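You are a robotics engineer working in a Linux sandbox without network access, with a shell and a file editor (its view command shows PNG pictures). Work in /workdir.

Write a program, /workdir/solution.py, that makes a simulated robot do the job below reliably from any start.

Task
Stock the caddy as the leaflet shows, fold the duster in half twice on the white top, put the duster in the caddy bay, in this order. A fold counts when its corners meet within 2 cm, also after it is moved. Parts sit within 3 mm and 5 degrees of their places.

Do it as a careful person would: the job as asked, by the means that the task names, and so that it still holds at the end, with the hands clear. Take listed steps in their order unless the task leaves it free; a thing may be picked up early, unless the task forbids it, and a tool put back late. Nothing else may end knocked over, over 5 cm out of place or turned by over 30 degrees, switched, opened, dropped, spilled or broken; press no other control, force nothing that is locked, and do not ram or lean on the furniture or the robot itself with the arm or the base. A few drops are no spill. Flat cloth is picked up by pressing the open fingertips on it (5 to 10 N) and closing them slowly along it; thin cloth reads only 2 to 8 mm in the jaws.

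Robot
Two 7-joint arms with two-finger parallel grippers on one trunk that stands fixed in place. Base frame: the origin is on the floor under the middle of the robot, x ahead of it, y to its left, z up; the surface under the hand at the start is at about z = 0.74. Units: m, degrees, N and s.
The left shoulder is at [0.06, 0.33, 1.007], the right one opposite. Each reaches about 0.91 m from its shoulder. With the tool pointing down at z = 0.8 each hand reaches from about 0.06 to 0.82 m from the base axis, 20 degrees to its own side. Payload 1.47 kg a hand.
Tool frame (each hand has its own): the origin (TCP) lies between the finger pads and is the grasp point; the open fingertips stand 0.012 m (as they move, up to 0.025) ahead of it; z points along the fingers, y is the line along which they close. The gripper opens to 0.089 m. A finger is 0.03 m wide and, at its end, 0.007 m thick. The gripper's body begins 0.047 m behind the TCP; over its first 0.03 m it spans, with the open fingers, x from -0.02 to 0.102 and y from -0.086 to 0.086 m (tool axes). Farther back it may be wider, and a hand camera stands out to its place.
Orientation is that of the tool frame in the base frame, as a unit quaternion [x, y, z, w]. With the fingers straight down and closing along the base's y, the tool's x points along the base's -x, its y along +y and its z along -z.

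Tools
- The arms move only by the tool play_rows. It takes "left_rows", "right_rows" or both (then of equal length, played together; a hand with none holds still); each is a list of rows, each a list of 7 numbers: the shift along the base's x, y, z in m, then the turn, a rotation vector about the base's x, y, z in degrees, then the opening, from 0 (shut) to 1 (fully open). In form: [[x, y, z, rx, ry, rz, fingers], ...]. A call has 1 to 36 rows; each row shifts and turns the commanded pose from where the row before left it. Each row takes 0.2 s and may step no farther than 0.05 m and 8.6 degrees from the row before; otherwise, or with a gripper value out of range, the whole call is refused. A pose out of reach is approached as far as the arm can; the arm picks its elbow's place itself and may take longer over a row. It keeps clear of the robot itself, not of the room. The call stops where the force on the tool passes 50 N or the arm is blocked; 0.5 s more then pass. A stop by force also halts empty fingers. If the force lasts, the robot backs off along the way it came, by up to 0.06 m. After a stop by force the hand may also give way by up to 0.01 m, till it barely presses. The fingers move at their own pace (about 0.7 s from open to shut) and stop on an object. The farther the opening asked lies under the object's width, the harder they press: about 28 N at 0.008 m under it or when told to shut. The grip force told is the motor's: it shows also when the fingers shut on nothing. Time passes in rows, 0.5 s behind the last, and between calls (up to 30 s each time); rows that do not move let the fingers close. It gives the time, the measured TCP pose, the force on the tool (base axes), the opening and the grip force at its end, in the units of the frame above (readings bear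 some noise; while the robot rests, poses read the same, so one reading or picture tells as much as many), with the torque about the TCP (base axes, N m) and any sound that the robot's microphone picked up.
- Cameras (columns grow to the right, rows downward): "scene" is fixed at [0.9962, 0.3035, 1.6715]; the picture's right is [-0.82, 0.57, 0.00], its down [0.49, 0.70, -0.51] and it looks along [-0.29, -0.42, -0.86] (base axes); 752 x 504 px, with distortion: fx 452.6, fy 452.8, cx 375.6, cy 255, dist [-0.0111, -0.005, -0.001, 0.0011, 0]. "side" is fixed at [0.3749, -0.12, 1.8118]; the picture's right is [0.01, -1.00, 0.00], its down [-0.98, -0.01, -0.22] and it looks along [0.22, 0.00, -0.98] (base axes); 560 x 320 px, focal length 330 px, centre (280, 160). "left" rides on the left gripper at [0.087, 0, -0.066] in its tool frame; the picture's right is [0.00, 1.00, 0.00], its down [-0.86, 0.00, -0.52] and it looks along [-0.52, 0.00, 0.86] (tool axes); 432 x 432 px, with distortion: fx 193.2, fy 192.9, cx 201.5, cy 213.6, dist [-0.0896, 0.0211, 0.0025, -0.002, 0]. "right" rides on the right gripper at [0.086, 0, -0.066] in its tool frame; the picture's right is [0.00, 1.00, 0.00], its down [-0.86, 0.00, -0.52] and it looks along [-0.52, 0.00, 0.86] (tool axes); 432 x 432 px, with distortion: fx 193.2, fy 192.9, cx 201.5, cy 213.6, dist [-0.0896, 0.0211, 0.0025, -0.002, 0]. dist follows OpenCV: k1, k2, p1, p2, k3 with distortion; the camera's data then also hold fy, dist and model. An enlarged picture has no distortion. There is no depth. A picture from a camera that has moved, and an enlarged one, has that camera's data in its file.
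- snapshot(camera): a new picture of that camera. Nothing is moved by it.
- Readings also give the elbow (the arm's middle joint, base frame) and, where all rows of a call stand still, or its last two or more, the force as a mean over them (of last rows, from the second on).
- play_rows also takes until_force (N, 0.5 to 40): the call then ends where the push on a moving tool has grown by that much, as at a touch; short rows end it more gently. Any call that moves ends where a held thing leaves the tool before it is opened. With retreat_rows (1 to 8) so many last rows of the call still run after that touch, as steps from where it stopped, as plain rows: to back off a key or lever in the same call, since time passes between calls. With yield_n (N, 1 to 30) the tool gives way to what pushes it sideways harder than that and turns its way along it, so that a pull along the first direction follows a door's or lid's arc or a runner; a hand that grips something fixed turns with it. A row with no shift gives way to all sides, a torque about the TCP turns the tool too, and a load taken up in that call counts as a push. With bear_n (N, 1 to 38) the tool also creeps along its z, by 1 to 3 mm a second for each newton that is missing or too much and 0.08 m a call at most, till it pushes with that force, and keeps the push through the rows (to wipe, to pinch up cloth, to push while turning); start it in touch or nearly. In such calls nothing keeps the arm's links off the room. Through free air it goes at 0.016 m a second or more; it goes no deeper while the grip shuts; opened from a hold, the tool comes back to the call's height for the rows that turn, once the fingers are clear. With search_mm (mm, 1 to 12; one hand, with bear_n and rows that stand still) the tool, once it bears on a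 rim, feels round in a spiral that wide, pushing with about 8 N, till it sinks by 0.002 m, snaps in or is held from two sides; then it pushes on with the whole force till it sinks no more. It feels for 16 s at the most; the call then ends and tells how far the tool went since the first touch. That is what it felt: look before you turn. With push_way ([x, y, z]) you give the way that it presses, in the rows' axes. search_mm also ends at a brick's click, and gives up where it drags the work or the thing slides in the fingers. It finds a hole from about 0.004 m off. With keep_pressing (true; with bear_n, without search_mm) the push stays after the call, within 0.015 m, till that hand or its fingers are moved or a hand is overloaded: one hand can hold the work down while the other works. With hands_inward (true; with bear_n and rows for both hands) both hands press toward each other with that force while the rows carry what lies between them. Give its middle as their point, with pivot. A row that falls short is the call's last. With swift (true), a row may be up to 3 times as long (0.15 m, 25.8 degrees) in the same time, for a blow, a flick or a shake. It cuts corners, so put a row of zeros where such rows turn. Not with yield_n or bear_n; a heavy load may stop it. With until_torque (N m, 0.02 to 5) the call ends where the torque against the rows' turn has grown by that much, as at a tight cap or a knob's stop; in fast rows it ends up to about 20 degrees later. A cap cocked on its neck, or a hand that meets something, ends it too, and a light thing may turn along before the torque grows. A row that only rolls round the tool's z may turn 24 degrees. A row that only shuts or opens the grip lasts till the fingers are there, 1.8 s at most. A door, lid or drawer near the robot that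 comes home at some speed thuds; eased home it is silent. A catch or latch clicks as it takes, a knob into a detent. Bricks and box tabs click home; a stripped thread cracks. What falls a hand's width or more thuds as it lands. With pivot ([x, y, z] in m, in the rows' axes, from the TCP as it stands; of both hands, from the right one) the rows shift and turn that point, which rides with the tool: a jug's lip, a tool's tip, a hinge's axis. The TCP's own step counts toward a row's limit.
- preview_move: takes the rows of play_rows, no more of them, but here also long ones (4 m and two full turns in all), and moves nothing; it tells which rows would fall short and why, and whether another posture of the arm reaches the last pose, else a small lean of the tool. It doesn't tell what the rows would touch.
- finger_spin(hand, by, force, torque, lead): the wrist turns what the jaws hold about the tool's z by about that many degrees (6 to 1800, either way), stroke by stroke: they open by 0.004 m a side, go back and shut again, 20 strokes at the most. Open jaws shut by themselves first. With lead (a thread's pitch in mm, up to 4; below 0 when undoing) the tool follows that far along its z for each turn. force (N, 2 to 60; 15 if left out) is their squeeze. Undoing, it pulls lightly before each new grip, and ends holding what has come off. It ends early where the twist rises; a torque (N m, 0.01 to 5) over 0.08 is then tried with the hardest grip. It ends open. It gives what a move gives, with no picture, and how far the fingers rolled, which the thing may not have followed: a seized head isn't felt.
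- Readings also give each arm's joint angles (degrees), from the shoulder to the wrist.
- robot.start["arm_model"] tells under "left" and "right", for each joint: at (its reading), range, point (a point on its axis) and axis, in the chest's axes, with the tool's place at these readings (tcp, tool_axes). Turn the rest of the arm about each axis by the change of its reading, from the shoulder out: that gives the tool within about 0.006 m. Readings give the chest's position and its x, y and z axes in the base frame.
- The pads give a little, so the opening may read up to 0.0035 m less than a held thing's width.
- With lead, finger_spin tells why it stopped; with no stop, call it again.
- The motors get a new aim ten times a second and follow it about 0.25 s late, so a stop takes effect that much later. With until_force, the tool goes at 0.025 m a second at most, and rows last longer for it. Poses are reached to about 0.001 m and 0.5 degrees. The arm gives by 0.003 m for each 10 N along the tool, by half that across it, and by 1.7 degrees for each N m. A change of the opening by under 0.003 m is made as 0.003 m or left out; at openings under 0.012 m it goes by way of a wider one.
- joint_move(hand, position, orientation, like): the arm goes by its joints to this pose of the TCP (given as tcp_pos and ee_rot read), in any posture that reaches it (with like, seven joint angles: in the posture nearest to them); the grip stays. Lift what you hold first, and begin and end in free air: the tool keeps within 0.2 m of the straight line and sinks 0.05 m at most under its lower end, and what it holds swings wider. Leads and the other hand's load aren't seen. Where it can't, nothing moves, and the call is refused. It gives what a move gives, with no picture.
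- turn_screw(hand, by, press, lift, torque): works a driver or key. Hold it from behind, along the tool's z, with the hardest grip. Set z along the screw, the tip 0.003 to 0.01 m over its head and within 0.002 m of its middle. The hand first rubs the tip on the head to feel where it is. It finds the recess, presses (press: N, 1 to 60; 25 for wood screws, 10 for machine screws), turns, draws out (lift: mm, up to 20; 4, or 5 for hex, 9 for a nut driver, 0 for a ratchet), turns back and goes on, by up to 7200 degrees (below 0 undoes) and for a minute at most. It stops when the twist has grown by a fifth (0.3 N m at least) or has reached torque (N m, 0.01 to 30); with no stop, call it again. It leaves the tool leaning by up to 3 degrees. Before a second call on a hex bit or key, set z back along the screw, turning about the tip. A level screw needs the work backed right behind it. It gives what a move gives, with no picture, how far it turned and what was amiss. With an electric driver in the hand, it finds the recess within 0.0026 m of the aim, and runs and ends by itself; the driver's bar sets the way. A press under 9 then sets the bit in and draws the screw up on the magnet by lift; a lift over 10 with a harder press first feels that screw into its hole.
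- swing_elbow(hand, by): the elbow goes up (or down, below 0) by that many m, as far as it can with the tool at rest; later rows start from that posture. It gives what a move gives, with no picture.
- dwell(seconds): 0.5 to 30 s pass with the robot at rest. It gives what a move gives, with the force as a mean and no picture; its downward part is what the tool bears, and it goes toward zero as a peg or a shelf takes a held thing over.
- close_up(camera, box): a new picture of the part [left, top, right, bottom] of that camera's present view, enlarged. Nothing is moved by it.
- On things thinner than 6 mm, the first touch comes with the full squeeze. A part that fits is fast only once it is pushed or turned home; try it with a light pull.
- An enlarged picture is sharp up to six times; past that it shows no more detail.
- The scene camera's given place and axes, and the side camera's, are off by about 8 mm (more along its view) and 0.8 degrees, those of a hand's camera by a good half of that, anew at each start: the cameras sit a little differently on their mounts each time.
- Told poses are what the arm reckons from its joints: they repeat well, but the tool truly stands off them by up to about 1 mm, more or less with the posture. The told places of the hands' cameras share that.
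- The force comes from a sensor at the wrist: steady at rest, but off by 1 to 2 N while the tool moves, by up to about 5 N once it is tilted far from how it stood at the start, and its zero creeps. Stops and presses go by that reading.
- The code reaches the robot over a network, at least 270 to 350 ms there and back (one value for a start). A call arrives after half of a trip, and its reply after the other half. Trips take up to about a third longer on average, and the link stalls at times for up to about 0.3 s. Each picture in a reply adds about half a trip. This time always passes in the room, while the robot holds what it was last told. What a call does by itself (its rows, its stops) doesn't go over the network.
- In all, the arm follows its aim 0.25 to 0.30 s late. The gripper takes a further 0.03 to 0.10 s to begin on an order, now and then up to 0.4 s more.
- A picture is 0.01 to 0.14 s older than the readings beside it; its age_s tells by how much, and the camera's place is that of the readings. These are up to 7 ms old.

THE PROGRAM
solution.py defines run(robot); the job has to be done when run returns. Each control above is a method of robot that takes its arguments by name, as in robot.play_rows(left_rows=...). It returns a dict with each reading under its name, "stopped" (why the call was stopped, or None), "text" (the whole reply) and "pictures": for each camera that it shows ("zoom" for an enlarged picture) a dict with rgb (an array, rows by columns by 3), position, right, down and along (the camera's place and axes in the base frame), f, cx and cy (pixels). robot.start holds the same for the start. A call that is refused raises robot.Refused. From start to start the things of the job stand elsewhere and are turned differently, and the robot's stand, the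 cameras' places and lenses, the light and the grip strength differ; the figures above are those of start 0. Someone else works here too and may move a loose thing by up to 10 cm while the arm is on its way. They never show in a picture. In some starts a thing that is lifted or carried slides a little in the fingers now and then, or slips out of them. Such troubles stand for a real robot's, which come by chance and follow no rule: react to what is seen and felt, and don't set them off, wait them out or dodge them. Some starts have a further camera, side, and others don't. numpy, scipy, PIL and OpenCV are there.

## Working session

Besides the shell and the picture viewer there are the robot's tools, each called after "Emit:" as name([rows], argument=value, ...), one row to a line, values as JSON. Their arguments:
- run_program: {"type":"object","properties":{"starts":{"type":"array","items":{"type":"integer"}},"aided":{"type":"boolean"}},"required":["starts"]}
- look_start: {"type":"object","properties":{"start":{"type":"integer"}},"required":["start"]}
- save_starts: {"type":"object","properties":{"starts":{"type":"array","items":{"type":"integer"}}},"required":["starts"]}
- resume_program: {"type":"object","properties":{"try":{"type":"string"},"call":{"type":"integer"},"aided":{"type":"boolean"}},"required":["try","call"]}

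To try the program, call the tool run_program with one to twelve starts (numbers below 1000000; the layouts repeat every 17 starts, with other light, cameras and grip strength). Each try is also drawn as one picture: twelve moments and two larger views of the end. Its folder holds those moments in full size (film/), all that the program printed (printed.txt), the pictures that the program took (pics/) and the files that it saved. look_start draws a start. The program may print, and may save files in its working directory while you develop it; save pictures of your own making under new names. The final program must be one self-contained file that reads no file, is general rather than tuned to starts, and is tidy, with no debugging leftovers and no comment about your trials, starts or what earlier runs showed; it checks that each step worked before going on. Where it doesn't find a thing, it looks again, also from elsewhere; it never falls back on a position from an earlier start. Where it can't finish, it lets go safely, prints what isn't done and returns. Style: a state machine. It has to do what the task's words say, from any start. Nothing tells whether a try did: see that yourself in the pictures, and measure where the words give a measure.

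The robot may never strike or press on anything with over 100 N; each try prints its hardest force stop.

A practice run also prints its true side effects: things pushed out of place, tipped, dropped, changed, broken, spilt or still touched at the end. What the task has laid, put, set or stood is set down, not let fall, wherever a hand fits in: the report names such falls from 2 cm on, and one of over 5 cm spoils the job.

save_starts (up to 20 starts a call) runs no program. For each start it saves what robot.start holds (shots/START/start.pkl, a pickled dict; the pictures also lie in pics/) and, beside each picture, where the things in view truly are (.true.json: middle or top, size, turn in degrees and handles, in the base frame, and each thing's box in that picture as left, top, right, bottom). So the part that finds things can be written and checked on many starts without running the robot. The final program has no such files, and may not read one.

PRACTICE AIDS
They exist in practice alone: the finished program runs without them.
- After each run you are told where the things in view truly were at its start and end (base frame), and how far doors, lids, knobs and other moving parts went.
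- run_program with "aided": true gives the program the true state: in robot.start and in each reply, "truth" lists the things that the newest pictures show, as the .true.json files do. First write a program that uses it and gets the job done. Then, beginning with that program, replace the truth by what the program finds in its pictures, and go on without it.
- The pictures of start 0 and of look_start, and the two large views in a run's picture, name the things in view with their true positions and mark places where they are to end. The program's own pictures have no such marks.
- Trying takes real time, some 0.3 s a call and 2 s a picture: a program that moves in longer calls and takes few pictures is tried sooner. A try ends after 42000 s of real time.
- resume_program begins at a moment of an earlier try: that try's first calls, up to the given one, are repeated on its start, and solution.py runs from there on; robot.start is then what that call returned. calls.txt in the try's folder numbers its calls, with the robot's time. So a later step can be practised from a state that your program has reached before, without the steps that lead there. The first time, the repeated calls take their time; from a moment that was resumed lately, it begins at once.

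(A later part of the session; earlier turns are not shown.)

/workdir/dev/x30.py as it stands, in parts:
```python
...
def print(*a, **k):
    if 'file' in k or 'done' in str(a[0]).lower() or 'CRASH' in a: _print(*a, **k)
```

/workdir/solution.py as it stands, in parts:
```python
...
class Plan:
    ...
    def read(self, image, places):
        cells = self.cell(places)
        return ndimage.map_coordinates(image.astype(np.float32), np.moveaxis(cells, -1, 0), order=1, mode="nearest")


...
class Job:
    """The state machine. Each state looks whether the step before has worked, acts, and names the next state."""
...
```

Emit:
run_program(starts=[138,139,140,141,142,143,144,145,146,147], aided=false)

```text
start 138: the program ran to its end; ended at 1961 s after 762 calls; force stops 0; side effects: none; picture: runs/090_start138/film.png
truly, at the start (base frame, m): spare capacitor middle [0.63, -0.081, 0.766], turned -117.0 degrees; spare capacitor middle [0.622, -0.154, 0.766], turned -89.0 degrees; spare capacitor middle [0.704, -0.001, 0.766], turned -84.0 degrees; spare capacitor middle [0.651, 0.044, 0.766], turned -57.0 degrees; spare capacitor middle [0.758, -0.216, 0.766], turned -73.0 degrees; spare bearing middle [0.546, -0.13, 0.745], turned -67.0 degrees; spare bearing middle [0.695, -0.066, 0.745], turned -104.0 degrees; spare bearing middle [0.767, -0.116, 0.745], turned -64.0 degrees; rubber bobbin middle [0.574, -0.046, 0.753], turned -102.0 degrees; rubber bobbin middle [0.702, -0.204, 0.753], turned -101.0 degrees; duster middle [0.671, 0.211, 0.761], its own corners [[0.72, 0.25, 0.741], [0.786, 0.159, 0.742], [0.646, 0.246, 0.792], [0.588, 0.315, 0.744]], 22% lying open; white top top [0.845, -0.065, 0.74], turned -90.0 degrees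; caddy bay top [0.649, -0.375, 0.746], turned -90.0 degrees; wooden caddy middle [0.71, -0.375, 0.769], turned -90.0 degrees
truly, at the end (base frame, m): spare capacitor middle [0.857, -0.472, 0.772], turned -131.0 degrees; spare capacitor middle [0.857, -0.327, 0.772], turned -97.0 degrees; spare capacitor middle [0.857, -0.375, 0.772], turned -98.0 degrees; spare capacitor middle [0.857, -0.423, 0.772], turned -74.0 degrees; spare capacitor middle [0.857, -0.279, 0.772], turned -78.0 degrees; spare bearing middle [0.799, -0.326, 0.773], turned -79.0 degrees; spare bearing middle [0.798, -0.374, 0.773], turned -117.0 degrees; spare bearing middle [0.798, -0.278, 0.773], turned -76.0 degrees; rubber bobbin middle [0.799, -0.471, 0.781], turned -117.0 degrees; rubber bobbin middle [0.799, -0.422, 0.781], turned -103.0 degrees; duster middle [0.658, -0.369, 0.75], its own corners [[0.575, -0.443, 0.752], [0.581, -0.443, 0.747], [0.579, -0.45, 0.753], [0.577, -0.44, 0.754]], 26% lying open; white top top [0.845, -0.065, 0.74], turned -90.0 degrees; caddy bay top [0.65, -0.375, 0.746], turned -90.0 degrees; wooden caddy middle [0.71, -0.375, 0.769], turned -90.0 degrees
FOLD_TWICE: the fingers did not get hold of both layers
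Done: the caddy is stocked and the duster lies folded in its bay.

start 139: the program ran to its end; ended at 2970 s after 1139 calls; force stops 0; side effects: none; picture: runs/090_start139/film.png
truly, at the start (base frame, m): spare capacitor middle [0.548, -0.193, 0.766], turned -87.0 degrees; spare capacitor middle [0.653, -0.166, 0.766], turned -114.0 degrees; spare capacitor middle [0.678, 0.064, 0.766], turned -128.0 degrees; spare capacitor middle [0.766, -0.102, 0.766], turned -54.0 degrees; spare capacitor middle [0.764, -0.191, 0.766], turned -120.0 degrees; spare bearing middle [0.706, -0.071, 0.745], turned -85.0 degrees; spare bearing middle [0.596, -0.124, 0.745], turned -72.0 degrees; spare bearing middle [0.54, -0.128, 0.745], turned -92.0 degrees; rubber bobbin middle [0.624, -0.019, 0.753], turned -110.0 degrees; rubber bobbin middle [0.822, -0.156, 0.753], turned -71.0 degrees; duster middle [0.671, 0.211, 0.761], its own corners [[0.72, 0.25, 0.741], [0.786, 0.159, 0.742], [0.646, 0.246, 0.792], [0.588, 0.315, 0.744]], 22% lying open; white top top [0.845, -0.065, 0.74], turned -90.0 degrees; caddy bay top [0.649, -0.375, 0.746], turned -90.0 degrees; wooden caddy middle [0.71, -0.375, 0.769], turned -90.0 degrees
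truly, at the end (base frame, m): spare capacitor middle [0.857, -0.424, 0.772], turned -93.0 degrees; spare capacitor middle [0.857, -0.472, 0.772], turned -120.0 degrees; spare capacitor middle [0.857, -0.376, 0.772], turned -146.0 degrees; spare capacitor middle [0.857, -0.327, 0.772], turned -64.0 degrees; spare capacitor middle [0.857, -0.28, 0.772], turned -131.0 degrees; spare bearing middle [0.798, -0.328, 0.773], turned -97.0 degrees; spare bearing middle [0.798, -0.279, 0.773], turned -82.0 degrees; spare bearing middle [0.798, -0.375, 0.773], turned -106.0 degrees; rubber bobbin middle [0.798, -0.423, 0.781], turned -125.0 degrees; rubber bobbin middle [0.798, -0.472, 0.781], turned -78.0 degrees; duster middle [0.556, -0.024, 0.745], its own corners [[0.488, -0.113, 0.743], [0.498, -0.11, 0.741], [0.461, -0.087, 0.736], [0.486, -0.11, 0.745]], 27% lying open; white top top [0.845, -0.065, 0.74], turned -90.0 degrees; caddy bay top [0.649, -0.375, 0.746], turned -90.0 degrees; wooden caddy middle [0.71, -0.375, 0.769], turned -90.0 degrees
FOLD_TWICE: the fingers did not get hold of both layers
FOLD_TWICE: the fingers did not get hold of both layers
STOW: the fingers did not get hold of all layers
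TEST CAP after 26 openings, 98 min
Not done: the duster is not folded twice and in the bay.

start 140: the program ran to its end; ended at 1793 s after 718 calls; force stops 0; side effects: none; picture: runs/090_start140/film.png
truly, at the start (base frame, m): spare capacitor middle [0.636, -0.142, 0.766], turned -112.0 degrees; spare capacitor middle [0.608, -0.211, 0.766], turned -108.0 degrees; spare capacitor middle [0.57, -0.075, 0.766], turned -87.0 degrees; spare capacitor middle [0.752, -0.113, 0.766], turned -59.0 degrees; spare capacitor middle [0.695, -0.098, 0.766], turned -87.0 degrees; spare bearing middle [0.571, -0.146, 0.745], turned -111.0 degrees; spare bearing middle [0.701, -0.045, 0.745], turned -53.0 degrees; spare bearing middle [0.632, -0.068, 0.745], turned -124.0 degrees; rubber bobbin middle [0.562, 0.015, 0.753], turned -125.0 degrees; rubber bobbin middle [0.689, -0.184, 0.753], turned -107.0 degrees; duster middle [0.671, 0.211, 0.761], its own corners [[0.72, 0.25, 0.741], [0.786, 0.159, 0.742], [0.646, 0.246, 0.792], [0.588, 0.315, 0.744]], 22% lying open; white top top [0.845, -0.065, 0.74], turned -90.0 degrees; caddy bay top [0.649, -0.375, 0.746], turned -90.0 degrees
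truly, at the end (base frame, m): spare capacitor middle [0.856, -0.325, 0.772], turned -121.0 degrees; spare capacitor middle [0.856, -0.422, 0.772], turned -115.0 degrees; spare capacitor middle [0.855, -0.469, 0.772], turned -99.0 degrees; spare capacitor middle [0.856, -0.373, 0.772], turned -67.0 degrees; spare capacitor middle [0.856, -0.277, 0.772], turned -98.0 degrees; spare bearing middle [0.797, -0.276, 0.773], turned -122.0 degrees; spare bearing middle [0.797, -0.324, 0.773], turned -68.0 degrees; spare bearing middle [0.797, -0.372, 0.773], turned -140.0 degrees; rubber bobbin middle [0.798, -0.468, 0.781], turned -144.0 degrees; rubber bobbin middle [0.797, -0.421, 0.781], turned -115.0 degrees; duster middle [0.651, -0.369, 0.75], its own corners [[0.571, -0.451, 0.749], [0.577, -0.448, 0.752], [0.577, -0.447, 0.747], [0.571, -0.443, 0.747]], 27% lying open; white top top [0.845, -0.065, 0.74], turned -90.0 degrees; caddy bay top [0.649, -0.373, 0.746], turned -90.0 degrees; wooden caddy middle [0.709, -0.373, 0.769], turned -90.0 degrees
FOLD_TWICE: the fingers did not get hold of both layers
STOW: the fingers did not get hold of all layers
Done: the caddy is stocked and the duster lies folded in its bay.

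start 141: the program ran to its end; ended at 2804 s after 1080 calls; force stops 0; side effects: none; picture: runs/090_start141/film.png
truly, at the start (base frame, m): spare capacitor middle [0.654, -0.118, 0.766], turned -117.0 degrees; spare capacitor middle [0.648, -0.212, 0.766], turned -85.0 degrees; spare capacitor middle [0.63, -0.054, 0.766], turned -76.0 degrees; spare capacitor middle [0.628, 0.006, 0.766], turned -57.0 degrees; spare capacitor middle [0.737, -0.125, 0.766], turned -104.0 degrees; spare bearing middle [0.551, -0.143, 0.745], turned -98.0 degrees; spare bearing middle [0.732, -0.071, 0.745], turned -122.0 degrees; spare bearing middle [0.752, -0.188, 0.745], turned -77.0 degrees; rubber bobbin middle [0.566, -0.075, 0.753], turned -108.0 degrees; rubber bobbin middle [0.785, -0.1, 0.753], turned -90.0 degrees; duster middle [0.671, 0.211, 0.761], its own corners [[0.72, 0.25, 0.741], [0.786, 0.159, 0.742], [0.646, 0.246, 0.792], [0.588, 0.315, 0.744]], 22% lying open; white top top [0.845, -0.065, 0.74], turned -90.0 degrees; caddy bay top [0.649, -0.375, 0.746], turned -90.0 degrees
truly, at the end (base frame, m): spare capacitor middle [0.857, -0.279, 0.772], turned -127.0 degrees; spare capacitor middle [0.857, -0.375, 0.772], turned -92.0 degrees; spare capacitor middle [0.857, -0.472, 0.772], turned -84.0 degrees; spare capacitor middle [0.857, -0.328, 0.772], turned -74.0 degrees; spare capacitor middle [0.857, -0.424, 0.772], turned -111.0 degrees; spare bearing middle [0.799, -0.279, 0.773], turned -108.0 degrees; spare bearing middle [0.799, -0.375, 0.773], turned -142.0 degrees; spare bearing middle [0.799, -0.328, 0.773], turned -96.0 degrees; rubber bobbin middle [0.798, -0.471, 0.781], turned -121.0 degrees; rubber bobbin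 middle [0.799, -0.423, 0.781], turned -100.0 degrees; duster middle [0.651, -0.371, 0.75], its own corners [[0.563, -0.444, 0.747], [0.565, -0.441, 0.749], [0.569, -0.443, 0.751], [0.576, -0.448, 0.749]], 26% lying open; white top top [0.845, -0.065, 0.74], turned -90.0 degrees; caddy bay top [0.65, -0.375, 0.746], turned -90.0 degrees; wooden caddy middle [0.71, -0.375, 0.769], turned -90.0 degrees
STOCK: something slipped out of the fingers
Done: the caddy is stocked and the duster lies folded in its bay.

start 142: the program ran to its end; ended at 1717 s after 684 calls; force stops 0; side effects: none; picture: runs/090_start142/film.png
truly, at the start (base frame, m): spare capacitor middle [0.542, -0.207, 0.766], turned -85.0 degrees; spare capacitor middle [0.588, -0.213, 0.766], turned -94.0 degrees; spare capacitor middle [0.668, -0.069, 0.766], turned -91.0 degrees; spare capacitor middle [0.686, 0.042, 0.766], turned -109.0 degrees; spare capacitor middle [0.692, -0.143, 0.766], turned -90.0 degrees; spare bearing middle [0.584, -0.136, 0.745], turned -94.0 degrees; spare bearing middle [0.642, -0.127, 0.745], turned -71.0 degrees; spare bearing middle [0.702, -0.014, 0.745], turned -74.0 degrees; rubber bobbin middle [0.587, -0.027, 0.753], turned -70.0 degrees; rubber bobbin middle [0.656, -0.2, 0.753], turned -76.0 degrees; duster middle [0.671, 0.211, 0.761], its own corners [[0.72, 0.25, 0.741], [0.786, 0.159, 0.742], [0.646, 0.246, 0.792], [0.588, 0.315, 0.744]], 22% lying open; white top top [0.845, -0.065, 0.74], turned -90.0 degrees; caddy bay top [0.649, -0.375, 0.746], turned -90.0 degrees
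truly, at the end (base frame, m): spare capacitor middle [0.856, -0.471, 0.772], turned -169.0 degrees; spare capacitor middle [0.857, -0.326, 0.772], turned -100.0 degrees; spare capacitor middle [0.857, -0.375, 0.772], turned -101.0 degrees; spare capacitor middle [0.857, -0.278, 0.772], turned -125.0 degrees; spare capacitor middle [0.857, -0.422, 0.772], turned -97.0 degrees; spare bearing middle [0.799, -0.278, 0.773], turned -105.0 degrees; spare bearing middle [0.799, -0.326, 0.773], turned -79.0 degrees; spare bearing middle [0.799, -0.375, 0.773], turned -85.0 degrees; rubber bobbin middle [0.798, -0.47, 0.781], turned -84.0 degrees; rubber bobbin middle [0.799, -0.422, 0.781], turned -81.0 degrees; duster middle [0.644, -0.375, 0.751], its own corners [[0.562, -0.44, 0.748], [0.563, -0.441, 0.752], [0.562, -0.443, 0.754], [0.563, -0.446, 0.747]], 25% lying open; white top top [0.845, -0.065, 0.74], turned -90.0 degrees; caddy bay top [0.65, -0.375, 0.746], turned -90.0 degrees; wooden caddy middle [0.71, -0.375, 0.769], turned -90.0 degrees
STOCK: something slipped out of the fingers
Done: the caddy is stocked and the duster lies folded in its bay.

start 143: the program ran to its end; ended at 2528 s after 1010 calls; force stops 0; side effects: none; picture: runs/090_start143/film.png
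truly, at the start (base frame, m): spare capacitor middle [0.561, -0.218, 0.766], turned -85.0 degrees; spare capacitor middle [0.648, -0.207, 0.766], turned -61.0 degrees; spare capacitor middle [0.597, -0.07, 0.766], turned -101.0 degrees; spare capacitor middle [0.749, -0.069, 0.766], turned -81.0 degrees; spare capacitor middle [0.76, -0.175, 0.766], turned -119.0 degrees; spare bearing middle [0.576, -0.139, 0.745], turned -58.0 degrees; spare bearing middle [0.647, -0.137, 0.745], turned -109.0 degrees; spare bearing middle [0.698, -0.052, 0.745], turned -93.0 degrees; rubber bobbin middle [0.573, -0.012, 0.753], turned -65.0 degrees; rubber bobbin middle [0.705, -0.163, 0.753], turned -113.0 degrees; duster middle [0.671, 0.211, 0.761], its own corners [[0.72, 0.25, 0.741], [0.786, 0.159, 0.742], [0.646, 0.246, 0.792], [0.588, 0.315, 0.744]], 22% lying open; white top top [0.845, -0.065, 0.74], turned -90.0 degrees; caddy bay top [0.649, -0.375, 0.746], turned -90.0 degrees; wooden caddy middle [0.71, -0.375, 0.769], turned -90.0 degrees
truly, at the end (base frame, m): spare capacitor middle [0.857, -0.424, 0.772], turned -138.0 degrees; spare capacitor middle [0.857, -0.472, 0.772], turned -28.0 degrees; spare capacitor middle [0.856, -0.377, 0.772], turned -116.0 degrees; spare capacitor middle [0.857, -0.28, 0.772], turned -92.0 degrees; spare capacitor middle [0.857, -0.328, 0.772], turned -128.0 degrees; spare bearing middle [0.798, -0.28, 0.773], turned -73.0 degrees; spare bearing middle [0.798, -0.328, 0.773], turned -117.0 degrees; spare bearing middle [0.798, -0.376, 0.773], turned -106.0 degrees; rubber bobbin middle [0.799, -0.424, 0.781], turned -78.0 degrees; rubber bobbin middle [0.799, -0.472, 0.781], turned 115.0 degrees; duster middle [0.653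, -0.373, 0.75], its own corners [[0.573, -0.444, 0.753], [0.569, -0.441, 0.749], [0.568, -0.444, 0.747], [0.574, -0.451, 0.747]], 26% lying open; white top top [0.845, -0.065, 0.74], turned -90.0 degrees; caddy bay top [0.649, -0.376, 0.746], turned -90.0 degrees; wooden caddy middle [0.71, -0.376, 0.769], turned -90.0 degrees
STOCK: a part was no longer where it had been seen
STOCK: something slipped out of the fingers
STOCK: something slipped out of the fingers
SEARCH: the fingers did not close on the part
FOLD_TWICE: the fingers did not get hold of both layers
Done: the caddy is stocked and the duster lies folded in its bay.

start 144: the program ran to its end; ended at 1388 s after 565 calls; force stops 0; side effects: none; picture: runs/090_start144/film.png
truly, at the start (base frame, m): spare capacitor middle [0.588, -0.136, 0.766], turned -88.0 degrees; spare capacitor middle [0.623, -0.209, 0.766], turned -94.0 degrees; spare capacitor middle [0.583, -0.075, 0.766], turned -66.0 degrees; spare capacitor middle [0.655, -0.052, 0.766], turned -114.0 degrees; spare capacitor middle [0.739, -0.106, 0.766], turned -76.0 degrees; spare bearing middle [0.534, -0.13, 0.745], turned -76.0 degrees; spare bearing middle [0.717, -0.041, 0.745], turned -115.0 degrees; spare bearing middle [0.748, 0.026, 0.745], turned -65.0 degrees; rubber bobbin middle [0.541, 0.033, 0.753], turned -64.0 degrees; rubber bobbin middle [0.757, -0.169, 0.753], turned -66.0 degrees; duster middle [0.671, 0.211, 0.761], its own corners [[0.72, 0.25, 0.741], [0.786, 0.159, 0.742], [0.646, 0.246, 0.792], [0.588, 0.315, 0.744]], 22% lying open; white top top [0.845, -0.065, 0.74], turned -90.0 degrees; caddy bay top [0.649, -0.375, 0.746], turned -90.0 degrees
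truly, at the end (base frame, m): spare capacitor middle [0.857, -0.279, 0.772], turned -98.0 degrees; spare capacitor middle [0.857, -0.376, 0.772], turned -101.0 degrees; spare capacitor middle [0.856, -0.423, 0.772], turned -79.0 degrees; spare capacitor middle [0.857, -0.472, 0.772], turned -124.0 degrees; spare capacitor middle [0.857, -0.327, 0.772], turned -84.0 degrees; spare bearing middle [0.799, -0.327, 0.773], turned -89.0 degrees; spare bearing middle [0.799, -0.375, 0.773], turned -132.0 degrees; spare bearing middle [0.799, -0.279, 0.773], turned -77.0 degrees; rubber bobbin middle [0.799, -0.423, 0.781], turned -79.0 degrees; rubber bobbin middle [0.799, -0.472, 0.781], turned -75.0 degrees; duster middle [0.648, -0.375, 0.751], its own corners [[0.568, -0.442, 0.75], [0.565, -0.438, 0.761], [0.56, -0.441, 0.747], [0.57, -0.442, 0.749]], 26% lying open; white top top [0.845, -0.065, 0.74], turned -90.0 degrees; caddy bay top [0.65, -0.375, 0.746], turned -90.0 degrees; wooden caddy middle [0.71, -0.375, 0.769], turned -90.0 degrees
Done: the caddy is stocked and the duster lies folded in its bay.

start 145: the program ran to its end; ended at 1014 s after 419 calls; force stops 0; side effects: none; picture: runs/090_start145/film.png
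truly, at the start (base frame, m): spare capacitor middle [0.556, -0.219, 0.766], turned -99.0 degrees; spare capacitor middle [0.62, -0.219, 0.766], turned -94.0 degrees; spare capacitor middle [0.706, -0.058, 0.766], turned -105.0 degrees; spare capacitor middle [0.63, -0.08, 0.766], turned -93.0 degrees; spare capacitor middle [0.81, -0.203, 0.766], turned -104.0 degrees; spare bearing middle [0.554, -0.125, 0.745], turned -76.0 degrees; spare bearing middle [0.753, -0.141, 0.745], turned -80.0 degrees; spare bearing middle [0.656, -0.144, 0.745], turned -94.0 degrees; rubber bobbin middle [0.595, -0.02, 0.753], turned -90.0 degrees; rubber bobbin middle [0.685, -0.212, 0.753], turned -97.0 degrees; duster middle [0.671, 0.211, 0.761], its own corners [[0.72, 0.25, 0.741], [0.786, 0.159, 0.742], [0.646, 0.246, 0.792], [0.588, 0.315, 0.744]], 22% lying open; white top top [0.845, -0.065, 0.74], turned -90.0 degrees; caddy bay top [0.649, -0.375, 0.746], turned -90.0 degrees
truly, at the end (base frame, m): spare capacitor middle [0.857, -0.424, 0.772], turned -147.0 degrees; spare capacitor middle [0.856, -0.472, 0.772], turned -141.0 degrees; spare capacitor middle [0.857, -0.328, 0.772], turned -118.0 degrees; spare capacitor middle [0.857, -0.376, 0.772], turned -107.0 degrees; spare capacitor middle [0.857, -0.279, 0.772], turned -108.0 degrees; spare bearing middle [0.799, -0.279, 0.773], turned -88.0 degrees; spare bearing middle [0.798, -0.376, 0.773], turned -85.0 degrees; spare bearing middle [0.799, -0.327, 0.773], turned -102.0 degrees; rubber bobbin middle [0.798, -0.423, 0.781], turned -105.0 degrees; rubber bobbin middle [0.798, -0.472, 0.781], turned -32.0 degrees; duster middle [0.653, -0.374, 0.749], its own corners [[0.571, -0.446, 0.749], [0.57,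 -0.446, 0.747], [0.574, -0.449, 0.747], [0.577, -0.45, 0.751]], 26% lying open; white top top [0.845, -0.065, 0.74], turned -90.0 degrees; caddy bay top [0.65, -0.375, 0.746], turned -90.0 degrees; wooden caddy middle [0.71, -0.375, 0.769], turned -90.0 degrees
Done: the caddy is stocked and the duster lies folded in its bay.

start 146: the program ran to its end; ended at 1529 s after 600 calls; force stops 0; side effects: none; picture: runs/090_start146/film.png
truly, at the start (base frame, m): spare capacitor middle [0.572, -0.195, 0.766], turned -98.0 degrees; spare capacitor middle [0.757, -0.123, 0.766], turned -105.0 degrees; spare capacitor middle [0.549, -0.072, 0.766], turned -66.0 degrees; spare capacitor middle [0.635, 0.04, 0.766], turned -106.0 degrees; spare capacitor middle [0.709, -0.127, 0.766], turned -91.0 degrees; spare bearing middle [0.56, -0.139, 0.745], turned -72.0 degrees; spare bearing middle [0.645, -0.141, 0.745], turned -124.0 degrees; spare bearing middle [0.724, -0.056, 0.745], turned -74.0 degrees; rubber bobbin middle [0.646, -0.024, 0.753], turned -84.0 degrees; rubber bobbin middle [0.807, -0.126, 0.753], turned -99.0 degrees; duster middle [0.671, 0.211, 0.761], its own corners [[0.72, 0.25, 0.741], [0.786, 0.159, 0.742], [0.646, 0.246, 0.792], [0.588, 0.315, 0.744]], 22% lying open; white top top [0.845, -0.065, 0.74], turned -90.0 degrees; caddy bay top [0.649, -0.375, 0.746], turned -90.0 degrees
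truly, at the end (base frame, m): spare capacitor middle [0.858, -0.47, 0.772], turned -108.0 degrees; spare capacitor middle [0.857, -0.422, 0.772], turned -112.0 degrees; spare capacitor middle [0.857, -0.279, 0.772], turned -78.0 degrees; spare capacitor middle [0.857, -0.326, 0.772], turned -125.0 degrees; spare capacitor middle [0.858, -0.374, 0.772], turned -98.0 degrees; spare bearing middle [0.799, -0.278, 0.773], turned -79.0 degrees; spare bearing middle [0.799, -0.326, 0.773], turned -133.0 degrees; spare bearing middle [0.8, -0.374, 0.773], turned -86.0 degrees; rubber bobbin middle [0.798, -0.422, 0.781], turned -100.0 degrees; rubber bobbin middle [0.799, -0.47, 0.781], turned -108.0 degrees; duster middle [0.643, -0.376, 0.751], its own corners [[0.564, -0.447, 0.753], [0.567, -0.443, 0.756], [0.559, -0.446, 0.747], [0.567, -0.445, 0.752]], 26% lying open; white top top [0.845, -0.065, 0.74], turned -90.0 degrees; caddy bay top [0.65, -0.375, 0.746], turned -90.0 degrees; wooden caddy middle [0.711, -0.375, 0.769], turned -90.0 degrees
FOLD_TWICE: the fingers did not get hold of both layers
Done: the caddy is stocked and the duster lies folded in its bay.

start 147: the program ran to its end; ended at 2962 s after 1138 calls; force stops 0; side effects: none; picture: runs/090_start147/film.png
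truly, at the start (base frame, m): spare capacitor middle [0.596, -0.123, 0.766], turned -112.0 degrees; spare capacitor middle [0.619, -0.211, 0.766], turned -123.0 degrees; spare capacitor middle [0.541, -0.205, 0.766], turned -72.0 degrees; spare capacitor middle [0.664, 0.048, 0.766], turned -122.0 degrees; spare capacitor middle [0.733, -0.141, 0.766], turned -78.0 degrees; spare bearing middle [0.534, -0.131, 0.745], turned -95.0 degrees; spare bearing middle [0.728, -0.028, 0.745], turned -54.0 degrees; spare bearing middle [0.654, -0.125, 0.745], turned -88.0 degrees; rubber bobbin middle [0.645, -0.041, 0.753], turned -110.0 degrees; rubber bobbin middle [0.72, -0.203, 0.753], turned -109.0 degrees; duster middle [0.671, 0.211, 0.761], its own corners [[0.72, 0.25, 0.741], [0.786, 0.159, 0.742], [0.646, 0.246, 0.792], [0.588, 0.315, 0.744]], 22% lying open; white top top [0.845, -0.065, 0.74], turned -90.0 degrees; caddy bay top [0.649, -0.375, 0.746], turned -90.0 degrees
truly, at the end (base frame, m): spare capacitor middle [0.857, -0.278, 0.772], turned -123.0 degrees; spare capacitor middle [0.857, -0.327, 0.772], turned -131.0 degrees; spare capacitor middle [0.857, -0.471, 0.772], turned -81.0 degrees; spare capacitor middle [0.857, -0.375, 0.772], turned -138.0 degrees; spare capacitor middle [0.857, -0.423, 0.772], turned -84.0 degrees; spare bearing middle [0.799, -0.278, 0.773], turned -107.0 degrees; spare bearing middle [0.799, -0.375, 0.773], turned -68.0 degrees; spare bearing middle [0.799, -0.327, 0.773], turned -81.0 degrees; rubber bobbin middle [0.799, -0.471, 0.781], turned -121.0 degrees; rubber bobbin middle [0.798, -0.422, 0.781], turned -115.0 degrees; duster middle [0.645, -0.375, 0.751], its own corners [[0.562, -0.438, 0.76], [0.559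, -0.437, 0.759], [0.562, -0.44, 0.749], [0.561, -0.445, 0.747]], 26% lying open; white top top [0.845, -0.065, 0.74], turned -90.0 degrees; caddy bay top [0.65, -0.375, 0.746], turned -90.0 degrees; wooden caddy middle [0.71, -0.375, 0.769], turned -90.0 degrees
STOCK: something slipped out of the fingers
STOCK: something slipped out of the fingers
FOLD_TWICE: the fingers did not get hold of both layers
TEST CAP after 23 openings, 98 min
Not done: the duster is not folded twice and in the bay.
```

```bash
cd /workdir && cat dev/clean && echo ---- && grep -c "TEST CAP" solution.py; cp solution.py dev/capped_run090.txt; diff dev/final_candidate.txt solution.py; echo ---- ; ./dev/clean; cmp solution.py dev/final_candidate.txt && echo same; grep -c "TEST CAP" solution.py; wc solution.py; python3 -c "import ast;ast.parse(open('solution.py').read());print('parses')"
```

```text
#!/bin/bash
cd /workdir/dev; cat base.py cam.py caddy.py parts.py rig.py stock.py cloth.py fold.py main.py | grep -v -E '^\s*note\(' > ../solution.py; python3 -m py_compile ../solution.py && wc -l ../solution.py && date
----
1
2207a2208,2222
> 
> 
> import time
> _open_out, _began = Job.open_out, time.time()
> 
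> 
> def _capped(self, outline=None):
>     if time.time() - _began > 132 * 60 or self.rig.state["time_s"] > 2850:
>         print("TEST CAP after", self.openings, "openings,", round((time.time() - _began) / 60), "min")
>         self.openings = self.OPENINGS
>         return State.OPEN_OUT
>     return _open_out(self, outline)
> 
> 
> Job.open_out = _capped
----
2207 ../solution.py
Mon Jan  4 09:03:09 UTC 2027
same
0
  2207  13893 115362 solution.py
parses
```

```bash
cd /workdir && grep -n -i -E "open\(|imwrite|imread|\.save\(|pickle|truth|np\.load|time\.|note\(|debug|TODO|trial|start [0-9]|run [0-9]|earlier run" solution.py; echo ---- imports; grep -n -E "^(import|from) " solution.py; echo ---- prints; grep -n "print(" solution.py; echo ---- ; python3 -m pyflakes solution.py 2>&1 | head; python3 -c "
import importlib.util as u
s=u.spec_from_file_location('s','solution.py');m=u.module_from_spec(s);s.loader.exec_module(m);print('imports ok',m.run, m.Job.OPENINGS)"; tail -40 solution.py
```

```text
---- imports
5:import collections
6:import contextlib
7:import enum
8:import functools
9:import itertools
10:import math
12:import cv2
13:import numpy as np
14:from scipy import ndimage, optimize
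15:from scipy.spatial.transform import Rotation
---- prints
2020:                print(f"{self.state.name}: {trouble}")
2054:            print(f"Not done: {missing} of the caddy's places are not stocked.")
2056:            print("Not done: the duster is not folded twice and in the bay.")
2058:            print("Done: the caddy is stocked and the duster lies folded in its bay.")
----
python3.13: No module named pyflakes
imports ok <function run at 0x7f31158c07c0> 120
            return self.open_out(outline)
        folder.pinch_both_layers(outline, spots)
        folder.fold(-0.05, 0.018)
        return State.CHECK_FOLD

    def check_fold(self):
        outline = self.look(0.006)
        box = self.folded(outline, SQUARE / 2, 0.011, 0.009)
        if box and box.size[0] > SQUARE / 2 and self.corners_meet(box, (-1,), 0.002, 42, (0.009, 0.0135)):
            return State.STOW
        self.folder.hint = outline.middle - SQUARE / 4 * np.array([1, self.folder.out, 0]), 0.6
        return self.open_out(outline)

    def stow(self):
        """Slides the open edges out over the top's edge, takes the duster by them and lays it in the bay."""
        folder, outline = self.folder, self.look(0.006)
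        box = self.folded(outline, SQUARE / 2, 0.02, 0.02)
        if not box or self.repeats > 5:
            return self.open_out(outline)
        goal = folder.place(SQUARE / 2 + 0.003 - self.OVERHANG - box.size[0] / 2, -0.04, 0.0)
        shift = goal - at_height(box.middle, self.bench.top)
        twist = folder.square_on - box.yaw
        if abs(shift[0]) > 0.005 or abs(shift[1]) > 0.03 or abs(twist) > 4:
            folder.shove(outline, box, box.yaw, twist, shift)
            return State.STOW
        folder.lay_in_bay(folder.take_overhang(box))
        return State.CHECK_BAY

    def check_bay(self):
        outline = self.look(Caddy.FLOOR + 0.006)
        box = self.folded(outline, SQUARE / 2, 0.0165, 0.02)
        unrucked = box and box.size.min() > SQUARE / 2 - 0.007
        inside = unrucked and self.bench.caddy.in_bay(outline.rim, -0.003).all()
        if inside and self.corners_meet(box, (-1,), Caddy.FLOOR + 0.002, 34, (0.008, 0.0135)):
            return State.DONE
        return self.open_out(outline)


def run(robot):
    Job(robot).run()
```

```bash
cd /workdir && ls; ls -d */*090* 2>/dev/null; for d in $(ls -d */*090* 2>/dev/null); do echo "== $d"; ls $d | head -8 | tr '\n' ' '; echo; tail -4 $d/printed.txt 2>/dev/null; done
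```

```text
__pycache__
dev
dev_bak45
dev_bak74
dev_bak79
dev_bak80
dev_bak83
dev_bak89
pics
runs
shots
solution.py
start0
v
dev/capped_run090.txt
runs/090_start138
runs/090_start139
runs/090_start140
runs/090_start141
runs/090_start142
runs/090_start143
runs/090_start144
runs/090_start145
runs/090_start146
runs/090_start147
== dev/capped_run090.txt
dev/capped_run090.txt 
== runs/090_start138
calls.txt film film.png pics printed.txt solution.py 
FOLD_TWICE: the fingers did not get hold of both layers
Done: the caddy is stocked and the duster lies folded in its bay.
== runs/090_start139
calls.txt film film.png pics printed.txt solution.py 
FOLD_TWICE: the fingers did not get hold of both layers
STOW: the fingers did not get hold of all layers
TEST CAP after 26 openings, 98 min
Not done: the duster is not folded twice and in the bay.
== runs/090_start140
calls.txt film film.png pics printed.txt solution.py 
FOLD_TWICE: the fingers did not get hold of both layers
STOW: the fingers did not get hold of all layers
Done: the caddy is stocked and the duster lies folded in its bay.
== runs/090_start141
calls.txt film film.png pics printed.txt solution.py 
STOCK: something slipped out of the fingers
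Done: the caddy is stocked and the duster lies folded in its bay.
== runs/090_start142
calls.txt film film.png pics printed.txt solution.py 
STOCK: something slipped out of the fingers
Done: the caddy is stocked and the duster lies folded in its bay.
== runs/090_start143
calls.txt film film.png pics printed.txt solution.py 
STOCK: something slipped out of the fingers
SEARCH: the fingers did not close on the part
FOLD_TWICE: the fingers did not get hold of both layers
Done: the caddy is stocked and the duster lies folded in its bay.
== runs/090_start144
calls.txt film film.png pics printed.txt solution.py 
Done: the caddy is stocked and the duster lies folded in its bay.
== runs/090_start145
calls.txt film film.png pics printed.txt solution.py 
Done: the caddy is stocked and the duster lies folded in its bay.
== runs/090_start146
calls.txt film film.png pics printed.txt solution.py 
FOLD_TWICE: the fingers did not get hold of both layers
Done: the caddy is stocked and the duster lies folded in its bay.
== runs/090_start147
calls.txt film film.png pics printed.txt solution.py 
STOCK: something slipped out of the fingers
FOLD_TWICE: the fingers did not get hold of both layers
TEST CAP after 23 openings, 98 min
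Not done: the duster is not folded twice and in the bay.
```

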